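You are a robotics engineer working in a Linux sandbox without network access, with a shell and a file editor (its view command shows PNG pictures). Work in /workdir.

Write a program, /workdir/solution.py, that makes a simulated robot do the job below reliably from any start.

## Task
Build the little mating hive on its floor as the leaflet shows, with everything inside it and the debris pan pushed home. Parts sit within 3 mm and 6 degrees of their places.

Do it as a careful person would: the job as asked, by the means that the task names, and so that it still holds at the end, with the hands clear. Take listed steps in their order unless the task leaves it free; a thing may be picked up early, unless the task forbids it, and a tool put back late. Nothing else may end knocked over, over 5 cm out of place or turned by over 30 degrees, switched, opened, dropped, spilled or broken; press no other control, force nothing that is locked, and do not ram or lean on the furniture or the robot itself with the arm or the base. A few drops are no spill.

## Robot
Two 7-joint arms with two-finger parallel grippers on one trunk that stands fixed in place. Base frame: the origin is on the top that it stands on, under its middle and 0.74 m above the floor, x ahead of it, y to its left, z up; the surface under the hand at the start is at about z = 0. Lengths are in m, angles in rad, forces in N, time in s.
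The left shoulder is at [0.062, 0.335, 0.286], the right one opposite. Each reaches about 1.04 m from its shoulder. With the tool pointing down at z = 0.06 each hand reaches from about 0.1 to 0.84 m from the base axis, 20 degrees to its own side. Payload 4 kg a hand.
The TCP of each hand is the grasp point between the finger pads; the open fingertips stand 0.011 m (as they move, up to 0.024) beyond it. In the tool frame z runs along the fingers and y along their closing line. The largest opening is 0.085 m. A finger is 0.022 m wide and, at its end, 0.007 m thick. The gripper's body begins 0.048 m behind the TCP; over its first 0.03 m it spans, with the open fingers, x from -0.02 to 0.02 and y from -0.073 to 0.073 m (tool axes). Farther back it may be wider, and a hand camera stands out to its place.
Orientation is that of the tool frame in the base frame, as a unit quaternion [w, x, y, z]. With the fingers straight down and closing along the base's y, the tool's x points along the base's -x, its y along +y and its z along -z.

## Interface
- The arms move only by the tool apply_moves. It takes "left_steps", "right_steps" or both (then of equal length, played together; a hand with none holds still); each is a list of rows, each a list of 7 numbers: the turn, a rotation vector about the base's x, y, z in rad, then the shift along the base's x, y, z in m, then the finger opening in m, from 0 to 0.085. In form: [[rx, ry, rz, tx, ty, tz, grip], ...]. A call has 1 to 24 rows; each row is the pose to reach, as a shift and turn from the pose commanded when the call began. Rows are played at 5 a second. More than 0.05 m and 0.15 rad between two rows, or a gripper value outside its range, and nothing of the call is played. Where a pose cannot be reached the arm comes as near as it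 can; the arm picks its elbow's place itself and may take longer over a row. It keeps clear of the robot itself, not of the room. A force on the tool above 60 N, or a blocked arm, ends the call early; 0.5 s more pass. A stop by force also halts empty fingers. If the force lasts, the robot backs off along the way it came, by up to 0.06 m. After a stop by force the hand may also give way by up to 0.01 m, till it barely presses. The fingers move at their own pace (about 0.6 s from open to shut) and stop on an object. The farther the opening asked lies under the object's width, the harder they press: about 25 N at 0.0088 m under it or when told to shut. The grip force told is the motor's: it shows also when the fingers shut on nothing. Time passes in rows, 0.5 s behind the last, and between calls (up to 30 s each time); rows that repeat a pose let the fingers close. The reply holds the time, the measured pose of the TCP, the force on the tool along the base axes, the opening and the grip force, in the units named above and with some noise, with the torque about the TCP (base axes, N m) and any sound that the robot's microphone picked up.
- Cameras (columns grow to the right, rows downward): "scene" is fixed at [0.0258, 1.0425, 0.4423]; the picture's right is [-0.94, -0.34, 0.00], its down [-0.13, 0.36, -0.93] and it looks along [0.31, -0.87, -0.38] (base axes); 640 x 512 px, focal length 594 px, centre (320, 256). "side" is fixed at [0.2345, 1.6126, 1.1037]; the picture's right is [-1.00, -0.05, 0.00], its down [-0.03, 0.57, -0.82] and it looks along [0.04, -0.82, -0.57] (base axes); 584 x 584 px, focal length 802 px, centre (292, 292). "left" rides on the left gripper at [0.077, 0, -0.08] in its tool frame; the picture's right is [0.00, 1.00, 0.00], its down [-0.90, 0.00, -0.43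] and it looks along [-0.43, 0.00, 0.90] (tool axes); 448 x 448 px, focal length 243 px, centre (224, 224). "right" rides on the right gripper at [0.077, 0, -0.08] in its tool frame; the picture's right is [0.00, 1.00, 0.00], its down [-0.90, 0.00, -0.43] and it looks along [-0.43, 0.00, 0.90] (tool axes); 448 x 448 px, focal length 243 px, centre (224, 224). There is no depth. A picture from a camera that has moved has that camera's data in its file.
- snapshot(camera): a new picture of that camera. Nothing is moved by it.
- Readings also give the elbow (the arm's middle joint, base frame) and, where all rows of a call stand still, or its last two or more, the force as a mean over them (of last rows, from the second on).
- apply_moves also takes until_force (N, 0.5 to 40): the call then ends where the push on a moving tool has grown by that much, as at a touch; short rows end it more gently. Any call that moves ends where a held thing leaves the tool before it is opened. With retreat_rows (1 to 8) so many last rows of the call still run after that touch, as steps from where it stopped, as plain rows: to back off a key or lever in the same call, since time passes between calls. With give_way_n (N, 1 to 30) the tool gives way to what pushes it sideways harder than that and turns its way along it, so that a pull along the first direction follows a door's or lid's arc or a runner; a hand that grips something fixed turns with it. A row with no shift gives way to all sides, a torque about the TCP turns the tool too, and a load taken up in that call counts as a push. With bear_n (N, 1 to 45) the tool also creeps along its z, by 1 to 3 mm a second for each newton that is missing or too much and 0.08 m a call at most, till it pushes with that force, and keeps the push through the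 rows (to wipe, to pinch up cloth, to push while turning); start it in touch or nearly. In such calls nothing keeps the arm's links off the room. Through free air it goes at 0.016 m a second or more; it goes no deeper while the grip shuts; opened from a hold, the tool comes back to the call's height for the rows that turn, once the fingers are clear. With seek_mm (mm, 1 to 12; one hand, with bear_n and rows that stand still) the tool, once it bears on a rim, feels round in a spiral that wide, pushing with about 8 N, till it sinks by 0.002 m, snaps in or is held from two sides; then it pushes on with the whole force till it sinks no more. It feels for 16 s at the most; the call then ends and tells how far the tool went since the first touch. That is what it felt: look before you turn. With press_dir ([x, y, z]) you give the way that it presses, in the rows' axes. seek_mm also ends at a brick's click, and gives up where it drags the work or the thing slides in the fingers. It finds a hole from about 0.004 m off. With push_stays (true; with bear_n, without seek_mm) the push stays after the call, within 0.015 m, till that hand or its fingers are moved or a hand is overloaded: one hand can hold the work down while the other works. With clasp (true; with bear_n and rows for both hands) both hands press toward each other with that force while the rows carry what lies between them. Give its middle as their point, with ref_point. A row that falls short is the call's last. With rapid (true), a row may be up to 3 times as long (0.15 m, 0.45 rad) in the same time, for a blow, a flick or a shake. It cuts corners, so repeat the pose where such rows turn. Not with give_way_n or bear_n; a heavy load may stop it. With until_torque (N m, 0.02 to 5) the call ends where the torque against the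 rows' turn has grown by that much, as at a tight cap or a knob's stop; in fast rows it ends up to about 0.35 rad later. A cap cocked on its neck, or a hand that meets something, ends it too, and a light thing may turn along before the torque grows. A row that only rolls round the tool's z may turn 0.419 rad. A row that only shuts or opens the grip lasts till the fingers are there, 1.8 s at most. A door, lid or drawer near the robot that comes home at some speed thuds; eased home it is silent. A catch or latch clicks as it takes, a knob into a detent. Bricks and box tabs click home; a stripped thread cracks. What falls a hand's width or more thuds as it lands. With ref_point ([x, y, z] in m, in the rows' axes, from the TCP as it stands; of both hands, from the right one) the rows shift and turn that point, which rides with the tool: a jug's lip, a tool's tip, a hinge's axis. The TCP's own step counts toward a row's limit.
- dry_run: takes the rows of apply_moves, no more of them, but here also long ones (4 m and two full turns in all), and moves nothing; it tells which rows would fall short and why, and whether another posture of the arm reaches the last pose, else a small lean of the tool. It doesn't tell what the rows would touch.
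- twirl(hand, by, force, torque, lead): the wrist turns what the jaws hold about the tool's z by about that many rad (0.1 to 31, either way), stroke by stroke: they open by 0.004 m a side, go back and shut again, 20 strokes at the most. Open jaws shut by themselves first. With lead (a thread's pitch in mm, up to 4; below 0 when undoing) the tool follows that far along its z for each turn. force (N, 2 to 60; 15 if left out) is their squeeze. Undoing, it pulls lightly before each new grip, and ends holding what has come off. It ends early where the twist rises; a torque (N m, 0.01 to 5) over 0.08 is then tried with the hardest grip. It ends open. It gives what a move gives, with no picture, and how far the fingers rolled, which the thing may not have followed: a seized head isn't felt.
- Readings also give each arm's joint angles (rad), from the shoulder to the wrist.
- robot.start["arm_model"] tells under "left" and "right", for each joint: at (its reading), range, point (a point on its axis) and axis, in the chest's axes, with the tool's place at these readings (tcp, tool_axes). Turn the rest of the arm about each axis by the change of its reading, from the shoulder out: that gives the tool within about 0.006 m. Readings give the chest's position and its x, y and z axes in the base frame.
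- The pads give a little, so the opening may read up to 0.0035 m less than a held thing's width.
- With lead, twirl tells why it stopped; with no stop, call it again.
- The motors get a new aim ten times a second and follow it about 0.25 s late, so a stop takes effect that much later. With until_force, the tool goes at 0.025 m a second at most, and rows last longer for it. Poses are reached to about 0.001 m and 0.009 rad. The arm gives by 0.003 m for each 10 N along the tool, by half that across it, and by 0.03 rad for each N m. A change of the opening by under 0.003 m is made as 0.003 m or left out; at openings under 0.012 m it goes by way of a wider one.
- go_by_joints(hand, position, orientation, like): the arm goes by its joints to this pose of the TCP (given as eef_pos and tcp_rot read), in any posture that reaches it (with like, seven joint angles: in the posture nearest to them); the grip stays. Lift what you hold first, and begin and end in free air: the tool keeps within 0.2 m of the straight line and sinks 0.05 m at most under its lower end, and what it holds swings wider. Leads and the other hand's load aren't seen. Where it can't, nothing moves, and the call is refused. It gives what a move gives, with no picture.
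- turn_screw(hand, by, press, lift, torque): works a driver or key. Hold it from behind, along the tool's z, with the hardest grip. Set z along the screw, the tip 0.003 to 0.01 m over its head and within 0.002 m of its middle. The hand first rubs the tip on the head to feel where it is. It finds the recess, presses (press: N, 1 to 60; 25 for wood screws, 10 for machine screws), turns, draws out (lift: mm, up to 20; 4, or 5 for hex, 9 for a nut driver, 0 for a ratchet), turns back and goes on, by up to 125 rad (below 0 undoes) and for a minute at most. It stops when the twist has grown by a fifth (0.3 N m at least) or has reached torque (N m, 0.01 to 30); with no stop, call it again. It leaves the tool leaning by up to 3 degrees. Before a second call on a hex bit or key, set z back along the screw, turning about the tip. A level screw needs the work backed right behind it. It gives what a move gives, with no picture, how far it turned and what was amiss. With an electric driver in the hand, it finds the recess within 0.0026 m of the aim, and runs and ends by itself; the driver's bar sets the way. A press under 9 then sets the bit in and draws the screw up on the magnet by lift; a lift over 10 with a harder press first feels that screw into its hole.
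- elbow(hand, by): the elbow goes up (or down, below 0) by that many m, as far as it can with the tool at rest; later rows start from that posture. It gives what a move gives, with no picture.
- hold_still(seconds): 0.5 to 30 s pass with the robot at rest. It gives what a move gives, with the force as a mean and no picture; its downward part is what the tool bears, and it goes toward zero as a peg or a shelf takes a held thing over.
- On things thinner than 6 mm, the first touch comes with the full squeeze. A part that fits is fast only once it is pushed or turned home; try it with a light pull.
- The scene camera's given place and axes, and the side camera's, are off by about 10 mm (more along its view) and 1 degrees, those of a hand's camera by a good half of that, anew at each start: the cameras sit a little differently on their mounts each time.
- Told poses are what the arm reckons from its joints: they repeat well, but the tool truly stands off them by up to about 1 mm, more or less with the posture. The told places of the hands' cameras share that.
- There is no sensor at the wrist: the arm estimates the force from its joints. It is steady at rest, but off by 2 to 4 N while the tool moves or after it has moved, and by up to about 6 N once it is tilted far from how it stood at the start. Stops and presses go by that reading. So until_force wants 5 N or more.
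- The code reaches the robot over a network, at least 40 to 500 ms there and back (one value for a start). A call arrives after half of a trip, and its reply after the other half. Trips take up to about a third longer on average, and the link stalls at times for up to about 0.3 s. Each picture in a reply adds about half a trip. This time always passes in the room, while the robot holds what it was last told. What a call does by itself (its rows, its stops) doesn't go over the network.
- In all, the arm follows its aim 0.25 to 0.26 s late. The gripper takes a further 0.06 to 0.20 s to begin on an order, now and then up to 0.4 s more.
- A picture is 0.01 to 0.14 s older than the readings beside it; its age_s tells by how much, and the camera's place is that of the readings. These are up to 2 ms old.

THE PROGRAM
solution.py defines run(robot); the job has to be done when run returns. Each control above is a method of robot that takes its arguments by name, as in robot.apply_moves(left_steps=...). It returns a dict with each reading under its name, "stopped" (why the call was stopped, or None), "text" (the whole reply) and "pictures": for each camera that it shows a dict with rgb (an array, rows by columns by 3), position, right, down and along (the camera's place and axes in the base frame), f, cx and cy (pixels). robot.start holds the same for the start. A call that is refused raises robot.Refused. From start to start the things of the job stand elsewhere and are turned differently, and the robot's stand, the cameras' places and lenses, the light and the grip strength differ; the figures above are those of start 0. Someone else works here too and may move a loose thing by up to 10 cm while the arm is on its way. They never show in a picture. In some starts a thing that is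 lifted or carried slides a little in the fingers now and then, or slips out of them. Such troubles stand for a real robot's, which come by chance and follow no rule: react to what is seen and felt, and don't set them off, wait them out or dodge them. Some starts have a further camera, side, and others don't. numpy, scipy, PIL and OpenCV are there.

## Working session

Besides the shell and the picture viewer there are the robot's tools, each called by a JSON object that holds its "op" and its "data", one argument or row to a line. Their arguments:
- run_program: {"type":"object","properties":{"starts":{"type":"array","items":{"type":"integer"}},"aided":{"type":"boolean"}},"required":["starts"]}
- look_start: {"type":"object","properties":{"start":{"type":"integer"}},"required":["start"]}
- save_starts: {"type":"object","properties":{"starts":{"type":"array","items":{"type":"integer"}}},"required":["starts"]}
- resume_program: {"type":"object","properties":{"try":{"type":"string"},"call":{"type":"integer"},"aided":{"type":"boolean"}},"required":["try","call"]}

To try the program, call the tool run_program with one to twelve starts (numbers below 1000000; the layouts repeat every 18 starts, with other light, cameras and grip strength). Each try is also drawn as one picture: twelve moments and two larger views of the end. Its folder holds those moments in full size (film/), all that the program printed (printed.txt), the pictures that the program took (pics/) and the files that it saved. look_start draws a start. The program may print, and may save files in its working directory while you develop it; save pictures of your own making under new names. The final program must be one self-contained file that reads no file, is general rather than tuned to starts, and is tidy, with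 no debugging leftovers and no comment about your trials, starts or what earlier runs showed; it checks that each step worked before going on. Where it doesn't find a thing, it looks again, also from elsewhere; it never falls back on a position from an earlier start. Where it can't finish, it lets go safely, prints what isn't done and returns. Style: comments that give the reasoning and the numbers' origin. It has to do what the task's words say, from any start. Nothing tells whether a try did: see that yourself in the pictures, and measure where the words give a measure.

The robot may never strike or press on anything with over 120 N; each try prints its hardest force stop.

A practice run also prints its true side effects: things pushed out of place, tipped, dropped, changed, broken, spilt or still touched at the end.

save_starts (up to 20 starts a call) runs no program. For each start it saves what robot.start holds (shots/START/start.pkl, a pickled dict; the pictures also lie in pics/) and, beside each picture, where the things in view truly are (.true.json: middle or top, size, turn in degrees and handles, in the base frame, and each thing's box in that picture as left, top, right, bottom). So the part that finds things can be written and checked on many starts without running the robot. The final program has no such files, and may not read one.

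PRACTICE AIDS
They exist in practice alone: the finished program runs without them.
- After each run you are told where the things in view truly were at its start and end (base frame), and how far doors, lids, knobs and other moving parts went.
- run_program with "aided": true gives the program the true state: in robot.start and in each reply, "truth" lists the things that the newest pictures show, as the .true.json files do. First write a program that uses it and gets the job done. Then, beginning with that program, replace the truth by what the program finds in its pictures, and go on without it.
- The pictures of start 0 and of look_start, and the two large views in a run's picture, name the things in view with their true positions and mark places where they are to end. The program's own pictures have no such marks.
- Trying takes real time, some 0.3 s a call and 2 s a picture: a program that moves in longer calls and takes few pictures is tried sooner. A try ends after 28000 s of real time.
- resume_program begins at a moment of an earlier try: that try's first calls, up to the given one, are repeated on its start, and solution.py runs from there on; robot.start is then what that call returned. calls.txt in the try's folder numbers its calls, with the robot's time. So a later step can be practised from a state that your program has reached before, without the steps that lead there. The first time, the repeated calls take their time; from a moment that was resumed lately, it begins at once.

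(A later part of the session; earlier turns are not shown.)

```bash
cd /workdir; cat src/d_vision.py src/e_world.py
```

```text
# ----------------------------------------------------------------------------
# Pictures.  Only the hands' cameras are used: they come close, and their
# poses are known from the joints.
# ----------------------------------------------------------------------------
# The camera in the tool frame, as the robot's description gives it.
MOUNT = pose((0.0767, 0, -0.0803), turn(EY * -0.4445) @ turn(EZ * np.pi / 2))
# Within one picture the told camera pose is good to about 2 mrad and 0.6 mm; the
# mount as a whole may be off by 10 mrad and 6 mm.
VIEW_SCATTER = np.repeat([0.002, 0.6 * MM], 3)
MOUNT_SCATTER = np.repeat([0.010, 6 * MM], 3)


# A shade is (log red/green, log blue/green, log green) less the table's, which takes
# out each camera's cast and exposure.  A colour runs from its lit to its shaded look.
SHADES = {WOOD: [(-0.05, -0.14, 0.65), (0.15, -0.55, -0.6)], GREEN: [(-0.42, 0.06, 0.5), (-0.42, -0.22, -1.0)],
          BLUE: [(-0.41, 0.45, 0.45), (-0.48, 0.32, -1.3)], YELLOW: [(-0.07, -0.38, 0.75), (0.10, -0.85, -0.9)],
          RED: [(0.38, 0.21, 0.1), (1.20, 0.05, -1.4)], ORANGE: [(0.28, -0.25, 0.3), (0.75, -1.10, -1.4)],
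          CREAM: [(-0.18, 0.09, 0.9), (-0.12, 0.04, 0.4)], GREY: [(-0.21, 0.23, 0.9), (-0.18, 0.18, -1.1)],
          BROWN: [(0.04, -0.09, 0.3), (0.16, -0.34, -1.2)], PAPER: [(-0.20, 0.14, 0.9), (-0.19, 0.12, 0.3)],
          VENEER: [(-0.02, 0.02, 0.2), (0.03, -0.04, -0.9)]}
SHADE_SPREAD = np.array([0.07, 0.09, 0.5])


class Camera:
    """What is learnt about one camera: the error of its mount, and the table's tint in it."""

    def __init__(self):
        self.error = np.zeros(6)
        self.doubt = 8 * MM
        self.table = np.array([0.25, -0.30, 4.5])

    def learn_table(self, views):
        """Take the table's shade as the median of what lies at its height ahead of the robot."""
        ground = np.mgrid[0.1:0.55:0.01, -0.35:0.35:0.01, 0:1].reshape(3, -1).T
        shades = []
        for view in views:
            points = carry(inverse(view.T), ground)
            shades.append(look_up(view.shades, view.pixels(points[view.open_to(points)])))
        self.table = np.median(np.vstack(shades), 0)


def look_up(image, pixels, smooth=False):
    """The image's values at an array of pixel places; zero outside."""
    pixels = np.asarray(pixels, np.float32)
    if pixels.size == 0:
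        return np.zeros(pixels.shape[:-1] + image.shape[2:], image.dtype)
    how = cv2.INTER_CUBIC if smooth else cv2.INTER_LINEAR
    rows = pixels.reshape(-1, pixels.shape[-2], 2)
    # OpenCV takes maps of less than 32768 rows.
    values = [cv2.remap(image, rows[i:i + 30000], None, how) for i in range(0, len(rows), 30000)]
    return np.concatenate(values).reshape(pixels.shape[:-1] + image.shape[2:])


class View:
    """One picture with its camera's pose, and how far away the robot's own body is in each pixel."""

    def __init__(self, picture, camera, balls):
        self.camera, self.slip = camera, np.zeros(6)
        axes = np.array([picture["right"], picture["down"], picture["along"]]).T
        self.told = pose(picture["position"], Rotation.from_matrix(axes).as_matrix())
        # The told centre counts from the corner of the first pixel, not from its middle.
        self.f, self.centre = picture["f"], np.array([picture["cx"], picture["cy"]]) - 0.5
        self.rgb = picture["rgb"]
        soft = cv2.GaussianBlur(self.rgb.astype(np.float32), (0, 0), 0.6)
        self.slopes = cv2.Scharr(soft, -1, 1, 0) / 32, cv2.Scharr(soft, -1, 0, 1) / 32
        # A step counts as an edge from 3 % of the brightness, over the grain of 1.5 levels.
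        self.faint = 0.03 * cv2.GaussianBlur(soft.mean(2), (0, 0), 1.5) + 1.5
        logs = np.log(soft + 3)
        self.shades = np.dstack([logs[..., 0] - logs[..., 1], logs[..., 2] - logs[..., 1], logs[..., 1]])
        self.balls, self.maps = balls, {}
        self.mask_robot()

    @property
    def T(self):
        return self.told @ nudge(self.camera.error + self.slip)

    def mask_robot(self):
        self.robot = np.full(self.faint.shape, 9, np.float32)
        centres = carry(inverse(self.T), self.balls[:, :3])
        around = np.linspace(0, 2 * np.pi, 16, endpoint=False)[:, None]
        for i in np.argsort(-centres[:, 2]):
            centre, radius = centres[i], self.balls[i, 3] + self.camera.doubt
            if centre[2] > 0.5 * radius and centre @ centre > (1.3 * radius) ** 2:
                right = unit(np.cross(EY, centre))
                rim = centre + 1.05 * radius * (np.cos(around) * right + np.sin(around) * np.cross(unit(centre), right))
                outline = self.pixels(rim).clip(-5000, 5000).round().astype(np.int32)
                cv2.fillConvexPoly(self.robot, outline, centre[2] - self.balls[i, 3] / 2)

    def pixels(self, points):
        """Where points given in the camera's own axes lie in the picture."""
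        return points[..., :2] / np.maximum(points[..., 2:], 1e-3) * self.f + self.centre

    def open_to(self, points):
        """Which points (camera axes) are in the picture and not behind the robot."""
        pixels = self.pixels(points)
        inside = (abs(pixels - self.centre) < self.centre - 4).all(-1) & (points[..., 2] > 0.03)
        column, row = np.moveaxis(np.where(inside[..., None], pixels + 0.5, 0).astype(int), -1, 0)
        return inside & (self.robot[row, column] > points[..., 2])

    def visible(self, points, scene):
        """Which points (camera axes) nothing hides."""
        clear = self.open_to(points)
        for thing in scene:
            if clear.any():
                local = inverse(thing.T) @ self.T
                clear[clear] = thing.shape.hits(local[:3, 3], points[clear] @ local[:3, :3].T) > 0.9995
        return clear

    def worth(self, things):
        """How much of the things is in the picture, and how large."""
        points = carry(inverse(self.T), np.vstack([carry(t.T, t.shape.skin[::40, :3]) for t in things]))
        return (self.open_to(points) / np.linalg.norm(points, axis=1)).mean()

    def likeness(self, colour):
        """How like the colour each pixel is, from 0 to 1."""
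        if colour not in self.maps:
            lit, shaded = np.array(SHADES[colour]) / SHADE_SPREAD
            offset, line = ((self.shades - self.camera.table) / SHADE_SPREAD - lit).astype(np.float32), np.float32(shaded - lit)
            share = (offset @ line / (line @ line)).clip(0, 1)
            # Strong colours scatter more, as their weakest channel is nearly dark.
            slack = 1 + (2 * share + 1) * (colour in (RED, ORANGE))
            self.maps[colour] = 1 / (1 + (((offset - share[..., None] * line) ** 2).sum(2) / (3 * slack ** 2)) ** 3)
        return self.maps[colour]

    def depths(self, scene):
        """How far off the robot or a known thing is in each pixel."""
        rays = np.dstack([(np.mgrid[1.5:448:4, 1.5:448:4].T - self.centre) / self.f, np.ones((112, 112))]).reshape(-1, 3)
        nearest = np.full(len(rays), 9.0)
        for thing in scene:
            local = inverse(thing.T) @ self.T
            nearest = np.minimum(nearest, thing.shape.hits(local[:3, 3], rays @ local[:3, :3].T))
        nearest = cv2.erode(nearest.reshape(112, 112).astype(np.float32), np.ones((3, 3)))
        return np.minimum(self.robot, cv2.resize(nearest, self.robot.shape, interpolation=cv2.INTER_NEAREST))

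    def edges_of(self, thing, scene):
        """The points and directions of the thing's edges that show, in its own frame."""
        to_camera = inverse(self.T) @ thing.T
        edges = thing.shape.outlines(inverse(to_camera)[:3, 3])
        # Points closer together than two pixels tell nothing new.
        pixel = np.linalg.norm(carry(to_camera, thing.shape.middle)) / self.f
        edges = edges[::max(1, int(2 * pixel / thing.shape.spacing))]
        return edges[self.visible(carry(to_camera, edges[:, :3]), scene)]

    def normals(self, points, directions):
        """Across the pictured edge at each point (camera axes), and whether it has a length there."""
        along = directions[..., :2] - points[..., :2] * directions[..., 2:] / np.maximum(points[..., 2:], 1e-3)
        length = np.sqrt(along[..., 0] ** 2 + along[..., 1] ** 2) + 1e-9
        return along[..., ::-1] * [-1, 1] / length[..., None], length > 0.25

    def nearest_edges(self, pixels, normals, reach):
        """How far along each normal the picture has an edge, and how distinct it is (0 to 1)."""
        offsets = np.arange(-reach - 0.5, reach + 0.6, 0.5)
        line = pixels[:, None] + normals[:, None] * offsets[:, None]
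        x, y = (look_up(slope, line, True) for slope in self.slopes)
        a, b = normals[:, None, :1], normals[:, None, 1:]
        across, along = np.sqrt(((x * a + y * b) ** 2).mean(2)), np.sqrt(((y * a - x * b) ** 2).mean(2))
        strength = ((across - 1.5 * along) / look_up(self.faint, line).clip(1.5))[:, 1:-1].clip(0, 4)
        peaks = (across[:, 1:-1] >= across[:, :-2]) & (across[:, 1:-1] > across[:, 2:]) & (strength > 0.7)
        rows = np.arange(len(pixels))
        best = (peaks * np.sqrt(strength) * np.exp(-1.4 * (offsets[1:-1] / reach) ** 2)).argmax(1)
        before, at, after = (across[rows, best + k] for k in range(3))
        exact = offsets[best + 1] + 0.25 * (before - after) / np.minimum(before - 2 * at + after, -1e-6)
        found = peaks[rows, best]
        return exact * found, strength[rows, best] / 4 * found


# ----------------------------------------------------------------------------
# Fitting poses to the edges in pictures.
# ----------------------------------------------------------------------------
def standing(shift, angle):
    """How far a thing that rests on something level may be off: about and along the base's axes."""
    return np.array([0.002, 0.002, angle, shift, shift, 0.3 * MM])


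def fit(views, scene, free, reaches=(4, 3, 2, 1.5, 1.5), mounts=False, using=None):
    """Move things till their edges lie on those in the views (Gauss-Newton, robustly weighted).

    free maps each thing to how far it may be off, as turns and shifts at its pivot.  What rides on a free thing goes with it and helps to
    find it.  Each view's pose may give a little, and with mounts each camera's too.
    Returns the remaining uncertainty (a covariance) of each thing.
    """
    cameras = list({id(view.camera): view.camera for view in views}.values()) if mounts else []
    unknowns = [*free, *views, *cameras]
    place = {id(unknown): 6 * i + np.arange(6) for i, unknown in enumerate(unknowns)}
    prior = np.concatenate([*free.values(), *[VIEW_SCATTER] * len(views), *[MOUNT_SCATTER] * len(cameras)]) ** -2.0
    state = np.concatenate([np.zeros(6 * len(free)), *[v.slip for v in views], *[c.error for c in cameras]])
    movers = {thing: [m for m in (thing, thing.on) if m in free] for thing in scene}
    pairs = [(view, thing) for view in views for thing in using or scene if movers[thing]]
    for step, reach in enumerate(reaches):
        if step % 3 == 0:
            showing = [view.edges_of(thing, scene) for view, thing in pairs]
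        pivots = {m: m.pivot() for m in free}
        H, g = np.diag(prior), -prior * state
        for (view, thing), edges in zip(pairs, showing):
            if len(edges) < 4:
                continue
            from_base = inverse(view.T)
            points = carry(from_base @ thing.T, edges[:, :3])
            normals, usable = view.normals(points, edges[:, 3:] @ (from_base @ thing.T)[:3, :3].T)
            offsets, weights = view.nearest_edges(view.pixels(points), normals, reach)
            # Neighbouring points err alike, so each counts as if it were good to a pixel only.
            weights = weights * usable / (1 + (offsets / (0.3 * reach)) ** 2)
            pull = np.c_[normals, -(normals * points[:, :2]).sum(1) / points[:, 2]] * view.f / points[:, 2:]
            blocks = {id(u): -np.c_[np.cross(points, pull), pull] for u in (view, view.camera) if id(u) in place}
            for mover in movers[thing]:
                pivot = from_base @ pivots[mover]
                blocks[id(mover)] = np.c_[np.cross(points - pivot[:3, 3], pull) @ pivot[:3, :3], pull @ pivot[:3, :3]]
            J, index = np.hstack(list(blocks.values())), np.concatenate([place[key] for key in blocks])
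            H[np.ix_(index, index)] += (J.T * weights) @ J
            g[index] += (J.T * weights) @ offsets
        change = np.linalg.solve(H, g)
        state += change
        # What rides is moved first, while its carrier still stands where the pivots were taken.
        for mover in sorted(free, key=lambda m: m.on not in free):
            mover.T = pivots[mover] @ nudge(change[place[id(mover)]]) @ inverse(pivots[mover]) @ mover.T
        for view in views:
            view.slip = state[place[id(view)]].copy()
        for camera in cameras:
            camera.error = state[place[id(camera)]].copy()
    spread = np.linalg.inv(H)
    return {m: spread[np.ix_(place[id(m)], place[id(m)])] for m in free}


def family(thing, scene):
    """The thing and what rides on it."""
    return [thing] + [other for other in scene if other.on is thing]


def support(views, scene, things):
    """How well the views bear out these things: the shares of their edges and of their
    colours that are there, and how many pixels of edge were in sight."""
    edge = colour = edge_count = colour_count = length = 0
    for view, thing in itertools.product(views, things):
        to_camera = inverse(view.T) @ thing.T
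        # Near views show more, and count for more.
        weight = 1 / (carry(to_camera, thing.shape.middle) ** 2).sum()
        edges = view.edges_of(thing, scene)
        if len(edges):
            points = carry(to_camera, edges[:, :3])
            normals, usable = view.normals(points, edges[:, 3:] @ to_camera[:3, :3].T)
            offsets, strength = view.nearest_edges(view.pixels(points), normals, 1.5)
            edge += weight * (usable * (strength > 0) * np.exp(-offsets ** 2 / 2)).sum()
            edge_count, length = edge_count + weight * usable.sum(), length + 2 * usable.sum()
        skin = thing.shape.skin[thing.shape.skin[:, 6] != PLAIN][::3]
        points = carry(to_camera, skin[:, :3])
        facing = -(unit(points) * (skin[:, 3:6] @ to_camera[:3, :3].T)).sum(1)
        shown = facing > 0.2
        shown[shown] = view.visible(points[shown], scene)
        for kind in np.unique(skin[shown, 6]):
            these = shown & (skin[:, 6] == kind)
            colour += weight * look_up(view.likeness(int(kind)), view.pixels(points[these])) @ facing[these]
        colour_count += weight * facing[shown].sum()
    return edge / max(edge_count, 1e-9), colour / max(colour_count, 1e-9), length


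# ----------------------------------------------------------------------------
# Searching.  The pictures are laid onto level planes at the heights of a thing's
# upper faces, and its pattern of colours and edges is slid and turned over them.
# ----------------------------------------------------------------------------
EDGE = -1


def pattern(things, cell):
    """Rows of x, y, height, colour (or EDGE), direction and weight, for the things seen from
    above.  Their faces and edges count for them, their colour just beyond counts against."""
    def uncovered(points, slack):
        eye = 50 * EZ
        return np.min([t.shape.hits(carry(inverse(t.T), eye), (points - eye) @ t.T[:3, :3]) for t in things], 0) > 1 + slack

    rows = []
    for thing in things:
        skin, edges = thing.shape.skin, thing.shape.edges
        skin = skin[(skin[:, 3:6] @ thing.T[2, :3] > 0.45) & (skin[:, 6] != PLAIN)]
        rows.append(np.c_[carry(thing.T, skin[:, :3]), skin[:, 6], np.zeros(len(skin))])
        along = edges[:, 3:] @ thing.T[:3, :3].T
        level = abs(along[:, 2]) < 0.3
        # Edges on the ground are hidden from half of all sides.
        edges = np.c_[carry(thing.T, edges[:, :3]), np.full(len(edges), EDGE), np.arctan2(along[:, 1], along[:, 0])][level]
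        rows.append(edges[edges[:, 2] > thing.middle()[2] * (thing.shape.half[2] > 7 * MM and thing.shape is not FLOOR)- MM])
    rows = np.vstack(rows)
    rows = rows[uncovered(rows[:, :3], -1e-5)]
    # Heights within a cell of one another share a plane, and the six fullest planes are kept.
    heights, groups, dice = [], [], np.random.default_rng(0)
    while len(rows) and len(heights) < 6:
        counts = (abs(rows[::7, None, 2] - rows[:, 2]) < 0.6 * cell).sum(1)
        on_plane = abs(rows[:, 2] - rows[::7, 2][counts.argmax()]) < 0.6 * cell
        heights.append(np.median(rows[on_plane, 2]))
        rows[on_plane, 2] = heights[-1]
        groups += [rows[on_plane & (rows[:, 3] == kind)] for kind in np.unique(rows[on_plane, 3])]
        rows = rows[abs(rows[:, 2] - heights[-1]) > max(0.6 * cell, np.ptp(rows[:, 2]) * (cell > 10 * MM) / 8)]
    faces, lines, beyond = [], [], []
    for group in groups:
        count = 2 + int(2 * math.sqrt(len(group)))
        (lines if group[0, 3] == EDGE else faces).append(dice.permutation(group)[:count])
        if group[0, 3] != EDGE:
            around = dice.uniform(0, 2 * np.pi, 600)
            outside = dice.choice(group, 600)
            outside[:, :2] += 3 * cell * np.c_[np.cos(around), np.sin(around)]
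            clear = np.min([t.shape.distance(carry(inverse(t.T), outside[:, :3])) for t in things], 0) > 1.5 * cell
            beyond.append(outside[clear & uncovered(outside[:, :3], 1)][:count])
    return np.vstack([np.c_[rows, np.full(len(rows), weight / max(len(rows), 1))]
                      for rows, weight in zip(map(np.vstack, (faces, lines, beyond)), (0.5, 1.0, -0.3))])


def plane_evidence(views, scene, grid, wanted):
    """For each wanted (height, colour or EDGE): what the views show over the grid at that height.

    An edge is a complex number of twice its direction, so that edges which agree add up.
    """
    sums = {key: [0, 0.1] for key in wanted}
    for view in views:
        depths, from_base = view.depths(scene), inverse(view.T)
        level = (grid @ from_base[:3, :2].T + from_base[:3, 3]).astype(np.float32)
        for height in {key[0] for key in wanted}:
            points = level + np.float32(height * from_base[:3, 2])
            pixels = view.pixels(points).astype(np.float32)
            shown = (points[..., 2] > 0.03) & (look_up(depths, pixels) > points[..., 2] + 0.003)
            weight = cv2.erode(np.float32(shown), None) / np.einsum("ijk,ijk->ij", points, points)
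            for key in (key for key in wanted if key[0] == height and weight.any()):
                if key[1] == EDGE:
                    shades = look_up(view.shades, pixels)
                    x, y = cv2.Sobel(shades, -1, 0, 1), cv2.Sobel(shades, -1, 1, 0)
                    xx, yy, xy = (np.einsum("ijk,ijk->ij", a, b) for a, b in ((x, x), (y, y), (x, y)))
                    # A step of 12 % (four times that, after Sobel) counts half.
                    value = (yy - xx - 2j * xy) / (xx + yy + 0.5 ** 2)
                else:
                    value = look_up(view.likeness(int(key[1])), pixels)
                sums[key] = sums[key][0] + weight * value, sums[key][1] + weight
    means = {key: total / weight + np.zeros(grid.shape[:2]) for key, (total, weight) in sums.items()}
    return {key: [cv2.GaussianBlur(np.float32(part), (0, 0), 0.7) for part in (mean.real, mean.imag)] for key, mean in means.items()}


def likely_places(views, scene, things, within, count):
    """The planar motions that bring the things to where the views show them best.

    within(points) tells which places on the table may be tried.
    """
    cell = np.clip(max(t.shape.radius for t in things) / 24, 2.5 * MM, 15 * MM)
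    rows = pattern(things, cell)
    rim = int(np.linalg.norm(rows[:, :2], axis=1).max() / cell) + 2
    coarse = np.mgrid[-0.6:1.3:0.02, -1.2:1.2:0.02].reshape(2, -1).T
    coarse = coarse[within(coarse)]
    if len(coarse) == 0:
        return []
    low, high = coarse.min(0) - 0.02 - rim * cell, coarse.max(0) + 0.02 + rim * cell
    grid = np.mgrid[low[0]:high[0]:cell, low[1]:high[1]:cell].transpose(1, 2, 0)
    planes = plane_evidence(views, scene, grid, {tuple(key) for key in rows[:, 2:4]})
    inner = grid[rim:-rim, rim:-rim]
    best, best_yaw = np.zeros((2, *inner.shape[:2]), np.float32)
    for yaw in 2 * np.pi * steps(2 * np.pi * rim, 2):
        total = np.zeros_like(best)
        cells = (rows[:, :2] @ turn(EZ * yaw)[:2, :2].T / cell).round().astype(int) + rim
        for (i, j), (height, kind, direction, weight) in zip(cells.tolist(), rows[:, 2:].tolist()):
            shares = (math.cos(2 * (direction + yaw)), math.sin(2 * (direction + yaw))) if kind == EDGE else (1,)
            for plane, share in zip(planes[height, kind], shares):
                cv2.scaleAdd(plane[i:i + len(best), j:j + best.shape[1]], weight * share, total, total)
        best_yaw[total > best] = yaw
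        best = np.maximum(best, total)
    best *= within(inner.reshape(-1, 2)).reshape(best.shape)
    peaks = np.argwhere((best == ndimage.maximum_filter(best, 7)) & (best > 0.12))
    peaks = sorted(map(tuple, peaks), key=lambda p: -best[p])[:count]
    return [flat(*inner[p], float(best_yaw[p])) for p in peaks if best[p] > 0.7 * best[peaks[0]]]

# ----------------------------------------------------------------------------
# What is known of the table.
# ----------------------------------------------------------------------------
HALF_TURN = flat(0, 0, np.pi)
UPRIGHT = [np.eye(4)]


def lying(shape, *turns):
    """The poses in which the shape rests on the table after each of these turns (degrees)."""
    rotations = [turn(np.radians(vector)) for vector in turns]
    return [pose(-R @ shape.middle * [1, 1, 0] - EZ * (shape.edges[:, :3] @ R[2]).min(), R) for R in rotations]


RESTS = {CELL: UPRIGHT + lying(CELL, (0, 76, 0)), BLOCK: UPRIGHT + lying(BLOCK, (0, 90, 0), (90, 0, 0))}


class World:
    """The things of the job; those that have been found make up the scene."""

    def __init__(self):
        def new(name, shape, at=np.eye(4), on=None):
            return Thing(name, shape, at, on)

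        self.room = new("room", ROOM)
        self.leaflet, self.table = new("leaflet", LEAFLET, LEAN, self.room), new("table", TABLE, on=self.room)
        self.floor, self.pan = new("floor", FLOOR), new("debris pan", PAN)
        self.feeder, self.candy = new("feeder", FEEDER), new("candy", CANDY)
        self.block, self.crown = new("entrance block", BLOCK), new("crown board", CROWN)
        self.cell, self.roof = new("queen cell", CELL), new("roof", ROOF)
        self.stand = new("cell stand", CELL_STAND)
        # The racks hold their parts 44 and 46 mm apart, on a base 8 mm thick.
        self.wall_rack, self.frame_rack = new("wall rack", WALL_RACK), new("frame rack", FRAME_RACK)
        walls = zip(("entrance wall", "end wall", "side wall", "side wall"), (ENTRANCE_WALL, END_WALL, SIDE_WALL, SIDE_WALL))
        self.entrance_wall, self.end_wall, *self.side_walls = (
            new(name, shape, flat(0, (44 * i - 66) * MM, z=8 * MM), self.wall_rack) for i, (name, shape) in enumerate(walls))
        frames = zip(("frame", "frame", "frame", "excluder"), (FRAME, FRAME, FRAME, EXCLUDER))
        *self.frames, self.excluder = (
            new(name, shape, flat((46 * i - 69) * MM, 0, z=8 * MM), self.frame_rack) for i, (name, shape) in enumerate(frames))
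        self.things = [thing for value in vars(self).values() for thing in np.atleast_1d(value)]
        self.scene = []

    def on_table(self, places, margin=0.0):
        """Which places lie on the table, as far as that is known."""
        if self.room not in self.scene:
            return np.linalg.norm(places - [0.3, 0], axis=1) < 0.9
        local = carry(inverse(self.room.T), np.c_[places, np.zeros(len(places))])[:, :2]
        return ((local > TABLE.least[:2] + margin) & (local < TABLE.most[:2] - margin)).all(1)

    def forget(self, thing):
        self.scene = [other for other in self.scene if other not in family(thing, self.things)]

    def telling(self, thing):
        """What is looked for to find the thing: the racks' bases are of the table's colour,
        so their parts speak for them."""
        group = family(thing, self.things)
        return group if thing.shape in GRASPS else group[1:] or group

    def admit(self, thing):
        self.scene += [member for member in family(thing, self.things) if member is not self.table and member not in self.scene]

    def guess(self, thing, views):
        """Put the thing where the search likes it best, unchecked."""
        thing.T = np.eye(4)
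        for thing.T in likely_places(views, self.scene, self.telling(thing), self.on_table, 1):
            self.admit(thing)

    def find(self, thing, views, rests=UPRIGHT, near=None):
        """Search the views for the thing (with what rides on it), lying in one of these ways.

        near is a place and a distance to keep to.  If it is found it joins the scene.
        """
        def within(places):
            return self.on_table(places) & (near is None or np.linalg.norm(places - near[0][:2], axis=1) < near[1])

        self.forget(thing)
        best, best_pose = 0, thing.T
        for rest in rests:
            thing.T = rest
            for move in likely_places(views, self.scene, self.telling(thing), within, 4):
                thing.T = move @ rest
                score = self.confirm(thing, views)
                if score > best:
                    best, best_pose = score, thing.T
            if best > 0.6:
                break
        thing.T = best_pose
        if best > 0:
            self.admit(thing)
        return best > 0

    def confirm(self, thing, views):
        """Fit the thing from where it is thought to be; zero if the pictures don't bear it out."""
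        scene, telling = list(dict.fromkeys(self.scene + family(thing, self.things))), self.telling(thing)
        views = sorted(views, key=lambda v: -v.worth(telling))[:4]
        slips = [view.slip for view in views]
        rough = (9, 7, 6) if thing is self.room else ()
        fit(views, scene, {thing: standing(15 * MM, 0.2)}, (*rough, 4, 3, 2, 1.5, 1.5), using=telling)
        if thing.shape in (CROWN, FLOOR):
            self.orient(thing, views, scene)
        edges, colours, length = support(views, scene, telling)
        NOTE("confirm", thing.name, thing.T, edges, colours, length)
        for view, slip in zip(views, slips):
            view.slip = slip
        return edges * (0.3 + 0.7 * colours) if edges > 0.4 and colours > 0.3 and length > 25 else 0

    def orient(self, thing, views, scene):
        """Of the two ways round that a nearly symmetric thing may stand, take the one that fits."""
        ways, scores = (thing.T, thing.T @ HALF_TURN), []
        for thing.T in ways:
            scores.append(support(views, scene, [thing])[0])
        thing.T = ways[np.argmax(scores)]
def NOTE(*a): pass
```

```bash
cd /workdir; cat src/f_planning.py src/g_robot.py
```

```text
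# ----------------------------------------------------------------------------
# Planning: room to move, grasps, postures and routes.
# ----------------------------------------------------------------------------
NO_BALLS = np.zeros((0, 4))
AMPLE = 0.05
SWIVELS = np.array([0, -0.3, 0.3, -0.65, 0.65, -1.0, 1.0])


def room_from_things(balls, things):
    """For each set of balls, how near it comes to the things or the table (AMPLE at most)."""
    flat_list = balls.reshape(-1, 4)
    undersides = flat_list[:, 2] - flat_list[:, 3]
    gaps = np.minimum(undersides, AMPLE)
    for thing in things:
        T, shape = thing.T, thing.shape
        near = np.flatnonzero(undersides < thing.middle()[2] + abs(T[2, :3]) @ shape.half + AMPLE)
        local = (flat_list[near, :3] - T[:3, 3]) @ T[:3, :3]
        close = (np.maximum(abs(local - shape.middle) - shape.half, 0) ** 2).sum(1) < (flat_list[near, 3] + AMPLE) ** 2
        near = near[close]
        gaps[near] = np.minimum(gaps[near], shape.distance(local[close]) - flat_list[near, 3])
    return gaps.reshape(balls.shape[:-1]).min(-1)


def room_from_balls(balls, others):
    """For each set of balls, how near it comes to other balls (one set for all, or one for each)."""
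    balls, others = np.float32(balls), np.float32(others)
    a, b = balls[..., :3], others[..., :3]
    squares = (a * a).sum(-1)[..., None] + (b * b).sum(-1)[..., None, :] - 2 * a @ b.swapaxes(-1, -2)
    return (np.sqrt(abs(squares)) - balls[..., 3:] - others[..., None, :, 3]).min((-1, -2))


def placed(tools, balls):
    """The balls of a tool frame at each of these poses."""
    centres = balls[:, :3] @ tools[..., :3, :3].swapaxes(-1, -2) + tools[..., None, :3, 3]
    return np.concatenate([centres, np.broadcast_to(balls[:, 3:], (*centres.shape[:-1], 1))], -1)


def raised(T, heights):
    return np.array([shifted(T, EZ * height) for height in heights])


class Space:
    """The room that one arm has among some things and the rest of the robot.

    The limbs' shapes and paths are less exactly known than the hand's, so they are
    given 8 mm more from things; the robot itself is given 10 mm more.
    """

    def __init__(self, arm, things, others, gap, load=NO_BALLS):
        self.arm, self.things, self.gap, self.load = arm, things, gap, load
        self.others = np.vstack([POLE_BALLS, others])

    def room(self, q, hand_too=True):
        out, carriers = [np.zeros(0)], self.arm.carriers
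        column, upper, limbs = (carriers == 0).sum(), (carriers <= 1).sum(), len(carriers)
        for i in range(0, len(q), 200):
            balls = self.arm.balls(q[i:i + 200], self.gap, self.load)
            from_robot = np.minimum(room_from_balls(balls[:, column:], self.others),
                                    room_from_balls(balls[:, (carriers <= 3).sum():], balls[:, :upper]))
            from_things = room_from_things(balls[:, column:limbs], self.things) - 8 * MM
            if hand_too:
                from_things = np.minimum(from_things, room_from_things(balls[:, limbs:], self.things))
            out.append(np.minimum(from_robot - 10 * MM, from_things))
        return np.concatenate(out)

    def postures(self, lines, hand_too=False):
        """For each line of tool poses: the best postures along it, and what they cost (inf: none).

        Dear are a swung elbow, little room, joints near their stops, and a stretched
        elbow or wrist, where small steps of the tool ask for large ones of the joints.
        """
        count, length = lines.shape[:2]
        best, costs = np.zeros((count, length, 7)), np.full(count, np.inf)
        for swivel in SWIVELS:
            todo = np.flatnonzero(costs > abs(swivel) + 0.15)
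            if len(todo) == 0:
                break
            q, good = self.arm.solve(lines[todo], swivel)
            q, good = q.reshape(-1, length, 7), good.reshape(-1, length).all(1)
            good &= (abs(np.diff(q, axis=1)) < 1.5).all((1, 2))
            todo, q = todo[good], q[good]
            room = self.room(q.reshape(-1, 7), hand_too).reshape(-1, length).min(1)
            cost = (abs(swivel) + 40 * (0.03 - room).clip(0) + np.where(room > 0, 0, np.inf)
                    + 5 * (0.25 - self.arm.slack(q).min(1)).clip(0) + 3 * (0.6 - q[..., 3].min(1)).clip(0)
                    + 4 * (0.35 - abs(q[..., 5]).min(1)).clip(0))
            better = cost < costs[todo]
            best[todo[better]], costs[todo[better]] = q[better], cost[better]
        return best, costs

    def route(self, start, goal, lean=np.pi):
        """Postures that lead from start to goal by straight moves of the joints, or None.

        The shortest way over random by-places is tried, and what proves blocked is struck
        out.  lean is how far a load may tip on the way.  20 mm of room are wanted, except
        near the ends, and less is put up with only if there is no such way.
        """
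        dice = np.random.default_rng(1)
        ends = np.array([start, goal])
        end_rooms = self.room(ends)
        uprights = self.arm.links(ends)[:, 7, 2, :3]

        def passable(q, wanted):
            tools = self.arm.links(q)[:, 7]
            way = np.linalg.norm((q[:, None] - ends) * LEVERS, axis=2)
            needed = np.minimum(wanted, (np.minimum(end_rooms, 0.01) - MM + 0.15 * way).min(1))
            level = (tools[:, 2, :3] @ uprights.T).max(1) > math.cos(lean + math.acos(min(1, uprights[0] @ uprights[1])) / 2) - (lean > 2)
            return level & (self.room(q) >= needed)

        for wanted, count, spread in (0.02, 0, 0), (0.02, 60, 0.08), (0.012, 200, 0.14), (0.005, 400, 0.2):
            shares = dice.uniform(-0.3, 1.3, (count, 1)).clip(0, 1)
            seeds = start + shares * (goal - start) + dice.normal(0, spread, (count, 7)) * [2, 0, 2, 0, 0, 0, 0]
            nodes = ends
            if count:
                tools = self.arm.links(start + shares * (goal - start))[:, 7]
                tools[:, :3, 3] += dice.normal(0, spread, (count, 3)) * dice.uniform(0, 1, (count, 1)) + dice.uniform(0, 0.25, (count, 1)) * EZ
                vias, good = self.arm.settle(seeds, tools, 10)
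                vias = vias[good & (self.arm.slack(vias) > 0.1)]
                nodes = np.vstack([ends, vias[passable(vias, wanted + 5 * MM)]]) if len(vias) else ends
            # Each stop on the way costs as much as 0.15 m of travel.
            lengths = np.linalg.norm((nodes[:, None] - nodes) * LEVERS, axis=2) + 0.15
            checked = set()
            for _ in range(2 + count):
                distances, previous = dijkstra(lengths, directed=False, indices=1, return_predecessors=True)
                if np.isinf(distances[0]):
                    break
                path = [0]
                while path[-1] != 1:
                    path.append(previous[path[-1]])
                for a, b in set(itertools.pairwise(path)) - checked:
                    shares = steps(abs(nodes[b] - nodes[a]) @ LEVERS, 0.015)[:, None]
                    q = nodes[a] + shares * (nodes[b] - nodes[a])
                    if not (passable(q[len(q) // 12::6], wanted).all() and passable(q, wanted).all()):
                        lengths[a, b] = lengths[b, a] = np.inf
                        break
                    checked.add((a, b))
                else:
                    return list(nodes[path[1:]])
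        return None


# About how far the hand's outermost parts move for each radian of each joint.
LEVERS = np.array([0.7, 0.7, 0.5, 0.55, 0.35, 0.35, 0.15])

# tool is the tool's pose in the thing's frame, width what the jaws close on.
Grasp = collections.namedtuple("Grasp", "tool width cost")


def grasps(centres, across, width, beyond, cost=0.0):
    """Grasps from every side round the line on which the jaws close, with the camera either way.

    The pads meet the thing at one of the centres (mm) and the fingertips reach beyond it
    by one of these lengths; the earlier a centre or a length is named, the better it is.
    """
    found = []
    for (i, centre), (j, extra) in itertools.product(enumerate(centres), enumerate(beyond)):
        for pitch, sign in itertools.product(np.radians(np.arange(0, 360, 12)), (1, -1)):
            y = sign * unit(across)
            z = turn(y * pitch) @ (-EZ if abs(y[2]) < 0.9 else EX)
            tool = pose(np.array(centre) * MM + z * (extra * MM - fingertip(width * MM)), np.array([np.cross(y, z), y, z]).T)
            found.append(Grasp(tool, width * MM, cost + 0.5 * ((i + 1) // 2) + 0.6 * j))
    return found


def along(centre, axis, *offsets):
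    """The centre, and the places either way from it along an axis."""
    return [centre] + [centre + sign * offset * axis for offset in offsets for sign in (1, -1)]


CORNERS = list(itertools.product((1, -1), repeat=2))
GRASPS = {
    FLOOR: sum((grasps([(94.5 * a, 58 * b, 108)], EX, 25, [17]) + grasps([(98 * a, 54.5 * b, 108)], EY, 25, [17], 0.5) for a, b in CORNERS), []),
    PAN: grasps([(0, -78.5, 18)], EX, 16, [10, 4]),
    FEEDER: grasps(along((0, 0, 66), EY, 22), EX, 45, [14]),
    CANDY: grasps([(0, 0, 29)], EX, 32, [5]) + grasps([(0, 0, 29)], EY, 72, [5], 1.0),
    END_WALL: grasps(along((0, 0, 91), EX, 24), EY, 8, [17, 8]),
    ENTRANCE_WALL: grasps(along((0, 0, 91), EX, 24), EY, 8, [17, 8]),
    SIDE_WALL: grasps(along((0, 0, 85), EX, 40), EY, 8, [15, 6]),
    EXCLUDER: grasps(along((0, 0, 94), EY, 25), EX, 6, [9, 4]),
    BLOCK: grasps(along((0, 0, 17), EX, 4), EY, 50, [8]) + grasps(along((0, 0, 16), EY, 14), EX, 12, [7, 2]),
    FRAME: grasps(along((0, 0, 82), EY, 25), EX, 18, [12, 4]),
    CROWN: grasps(along((0, 0, 16), EY, 20, 36), EX, 14, [7, 3]),
    CELL: sum((grasps([(0, 0, 38)], turn(EZ * angle) @ EX, 21.6, [4]) for angle in np.radians(np.arange(0, 180, 15))), []),
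    ROOF: grasps(along((0, 0, 48), EX, 16), EY, 14, [8, 3]) + grasps([(0, 0, 48)], EX, 60, [8, 3], 0.7),
}

# ----------------------------------------------------------------------------
# The robot.
# ----------------------------------------------------------------------------
WIDE = 0.085


class Trouble(Exception):
    """A step didn't work out; it may be tried afresh."""


class Hand:
    """One arm with its gripper and camera: the last readings, and what it was last told."""

    def __init__(self, name, start):
        self.name, self.arm, self.camera = name, Arm(start, name), Camera()
        self.read(start)
        self.aim, self.grip, self.load, self.width = self.T, WIDE, None, 0.0

    def read(self, reply):
        w, x, y, z = reply[self.name + "_tcp_rot"]
        self.T = pose(reply[self.name + "_eef_pos"], Rotation.from_quat([x, y, z, w]).as_matrix())
        self.q = np.array(reply[self.name + "_joint angles"])
        self.gap = min(reply[self.name + "_finger_gap"], WIDE)
        self.force = np.array(reply[self.name + "_ft_force"])

    def load_balls(self):
        return NO_BALLS if self.load is None else placed(self.load.at, self.load.shape.balls)

    def balls(self, loaded=False):
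        return self.arm.balls(self.q, self.gap, self.load_balls() if loaded else NO_BALLS)[0]

    def column(self):
        """The part of the arm that can't get out of the way."""
        return self.arm.limbs[self.arm.carriers == 0]


class Rig:
    """Moves and pictures, planned against the world."""

    def __init__(self, robot, world):
        self.robot, self.world = robot, world
        self.hands = [Hand(name, robot.start) for name in HANDS]

    def other(self, hand):
        return self.hands[hand is self.hands[0]]

    def call(self, control, **arguments):
        """Call the robot; tells why the call was stopped, if it was."""
        try:
            reply = getattr(self.robot, control)(**arguments)
        except self.robot.Refused as refusal:
            raise Trouble(f"the robot refused a move ({refusal})") from None
        for hand in self.hands:
            hand.read(reply)
        return reply["stopped"]

    def line(self, hand, goal, row=0.02, grip=None, hold=0, **guard):
        """Move the tool straight to the goal in rows of this length; tells whether it was stopped."""
        hand.grip = hand.grip if grip is None else float(np.clip(grip, 0, WIDE))
        distance, angle = apart(hand.aim, goal)
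        count = max(1, math.ceil(distance / row), math.ceil(angle / (4 * row)))
        way = [between(hand.aim, goal, min(1, (i + 1) / count)) for i in range(count + hold)]
        for i in range(0, len(way), 24):
            rows = [[*turn_of(T[:3, :3] @ hand.aim[:3, :3].T).tolist(), *(T - hand.aim)[:3, 3].tolist(), hand.grip] for T in way[i:i + 24]]
            stopped = self.call("apply_moves", **{hand.name + "_steps": rows}, **guard)
            hand.aim = way[i:i + 24][-1]
            # After a stop, or short of a pose, the next rows count from where the tool is.
            if stopped or apart(hand.aim, hand.T)[0] > 8 * MM:
                hand.aim = hand.T
                return stopped or "fell short"
        return None

    def jaws(self, hand, opening):
        self.line(hand, hand.aim, grip=opening, hold=2)

    def space(self, hand, without=(), whole=True):
        """The hand's space, with the other arm as it stands or (not whole) taken to give way."""
        other = self.other(hand)
        things = [thing for thing in self.world.scene if thing not in without and not (hand.load and hand.load in (thing, thing.on))]
        return Space(hand.arm, things, other.balls(True) if whole else other.column(), hand.gap, hand.load_balls())

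    def swing(self, hand, goal):
        """Go by the joints, in pieces short enough for the robot: it lets the tool stray
        0.2 m from the straight line and sink 0.05 m under its lower end."""
        q = np.linspace(hand.q, goal, 21)
        tools = hand.arm.links(q)[:, 7]
        places = tools[:, :3, 3]
        if (np.linalg.norm(places - np.linspace(places[0], places[-1], 21), axis=1).max() > 0.13
                or places[:, 2].min() < places[[0, -1], 2].min() - 0.03):
            self.swing(hand, q[10])
            return self.swing(hand, goal)
        x, y, z, w = Rotation.from_matrix(tools[-1, :3, :3]).as_quat().tolist()
        stopped = self.call("go_by_joints", hand=hand.name, position=places[-1].tolist(), orientation=[w, x, y, z], like=goal.tolist())
        hand.aim = hand.T if stopped else tools[-1]
        if stopped:
            raise Trouble(f"the {hand.name} arm was stopped on its way ({stopped})")

    def travel(self, hand, goal):
        """Bring the arm to a posture by a free route; the other arm gives way if it must."""
        if abs(hand.q - goal).max() < 0.01:
            return
        lean = np.pi if hand.load is None else 0.45
        self.make_way(hand, goal[None])
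        route = self.space(hand).route(hand.q, goal, lean)
        if route is None and self.park(self.other(hand)):
            route = self.space(hand).route(hand.q, goal, lean)
        if route is None:
            raise Trouble(f"no free route for the {hand.name} arm")
        for posture in route:
            self.swing(hand, posture)

    def make_way(self, hand, postures):
        """Have the other arm keep 50 mm off these postures."""
        other = self.other(hand)
        needed = hand.arm.balls(postures, WIDE, hand.load_balls())[:, len(hand.column()):]
        if room_from_balls(needed, other.balls()[len(other.column()):]).min() < 0.05:
            self.park(other, needed.reshape(-1, 4))

    def park(self, hand, keep_off=NO_BALLS):
        """Raise the arm into a crook over its own column; tells whether it moved."""
        if hand.load is not None:
            return False
        outward = np.sign(hand.arm.shoulder[1]) * hand.arm.signs[0]
        q = np.array([(outward * azimuth, lean, 0, 1.2 - lean, 0, 1.7, hand.q[6].clip(-2.8, 2.8))
                      for azimuth in (0.9, 0.5, 1.4, 0, 2.0, -0.5, -1.2) for lean in (-0.35, -0.7, 0)])
        space = self.space(hand)
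        room = np.minimum(space.room(q), room_from_balls(hand.arm.balls(q, hand.gap), np.vstack([keep_off, POLE_BALLS])) - 0.03)
        for goal in q[np.argsort(-room.clip(None, 0.03), kind="stable")][:3]:
            if abs(goal - hand.q).max() < 0.1:
                return False
            route = space.route(hand.q, goal)
            if route is not None:
                for posture in route:
                    self.swing(hand, posture)
                return True
        return False

    def picture(self, hand):
        """A picture from the hand's camera, once the arm has come to rest."""
        self.call("hold_still", seconds=0.5)
        picture = self.robot.snapshot(camera=hand.name)["pictures"][hand.name]
        return View(picture, hand.camera, np.vstack([POLE_BALLS] + [h.balls() for h in self.hands]))

    def look(self, points, distance, hands=None, dislike=None, keep_off=NO_BALLS):
        """Bring a camera to where it sees these points from about that far, and take a picture.

        dislike(directions) is an added cost for each direction from the points to the camera.
        Returns None if there is no such place.
        """
        target = points.mean(0)
        directions = np.array([turn(EZ * azimuth) @ turn(-EY * elevation) @ EX
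                               for azimuth in np.radians(np.arange(0, 360, 30)) for elevation in np.radians([20, 35, 50, 65, 80])])
        cameras, costs = [], []
        for direction, extra in zip(directions, dislike(directions) if dislike else 1 - directions[:, 2]):
            for farther in 1, 1.5:
                eye = target + farther * distance * direction
                hidden = np.min([t.shape.hits(carry(inverse(t.T), eye), (points - eye) @ t.T[:3, :3]) for t in self.world.scene], 0) < 0.97
                side = unit(np.cross(direction, EZ))
                for roll in np.radians(np.arange(0, 360, 45)):
                    # Aimed 12 degrees off, the points show in the upper part, clear of the fingers.
                    cameras.append(pose(eye, np.array([side, np.cross(side, direction), -direction]).T @ turn(EZ * roll) @ turn(-EX * 0.2)))
                    costs.append(extra + 4 * hidden.mean() + 2 * (farther - 1))
        tools, costs = np.array(cameras) @ inverse(MOUNT), np.array(costs)
        tools, costs = tools[tools[:, 2, 2] < 0], costs[tools[:, 2, 2] < 0]
        choices = []
        for hand in hands or [h for h in self.hands if h.load is None]:
            space = self.space(hand, whole=self.other(hand).load is not None)
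            space.others = np.vstack([space.others, keep_off])
            cheap = np.argsort(costs)[:400]
            q, posture_costs = space.postures(tools[cheap, None], hand_too=True)
            q, total = q[:, 0], costs[cheap] + posture_costs + 0.5 * np.linalg.norm((q[:, 0] - hand.q) * LEVERS, axis=1)
            for i in np.argsort(total)[:25]:
                if np.isfinite(total[i]):
                    eye = (tools[cheap[i]] @ MOUNT)[:3, 3]
                    sight = chain(target, eye + 0.1 * unit(target - eye), 0.01)
                    body = np.vstack([hand.arm.balls(q[i], hand.gap)[0, :len(hand.arm.limbs)], space.others])
                    choices.append((total[i] + 3 * (room_from_balls(sight, body) < -0.005), hand, q[i]))
        for _, hand, posture in sorted(choices, key=lambda choice: choice[0])[:4]:
            try:
                self.travel(hand, posture)
            except Trouble:
                continue
            return self.picture(hand)
        return None
```

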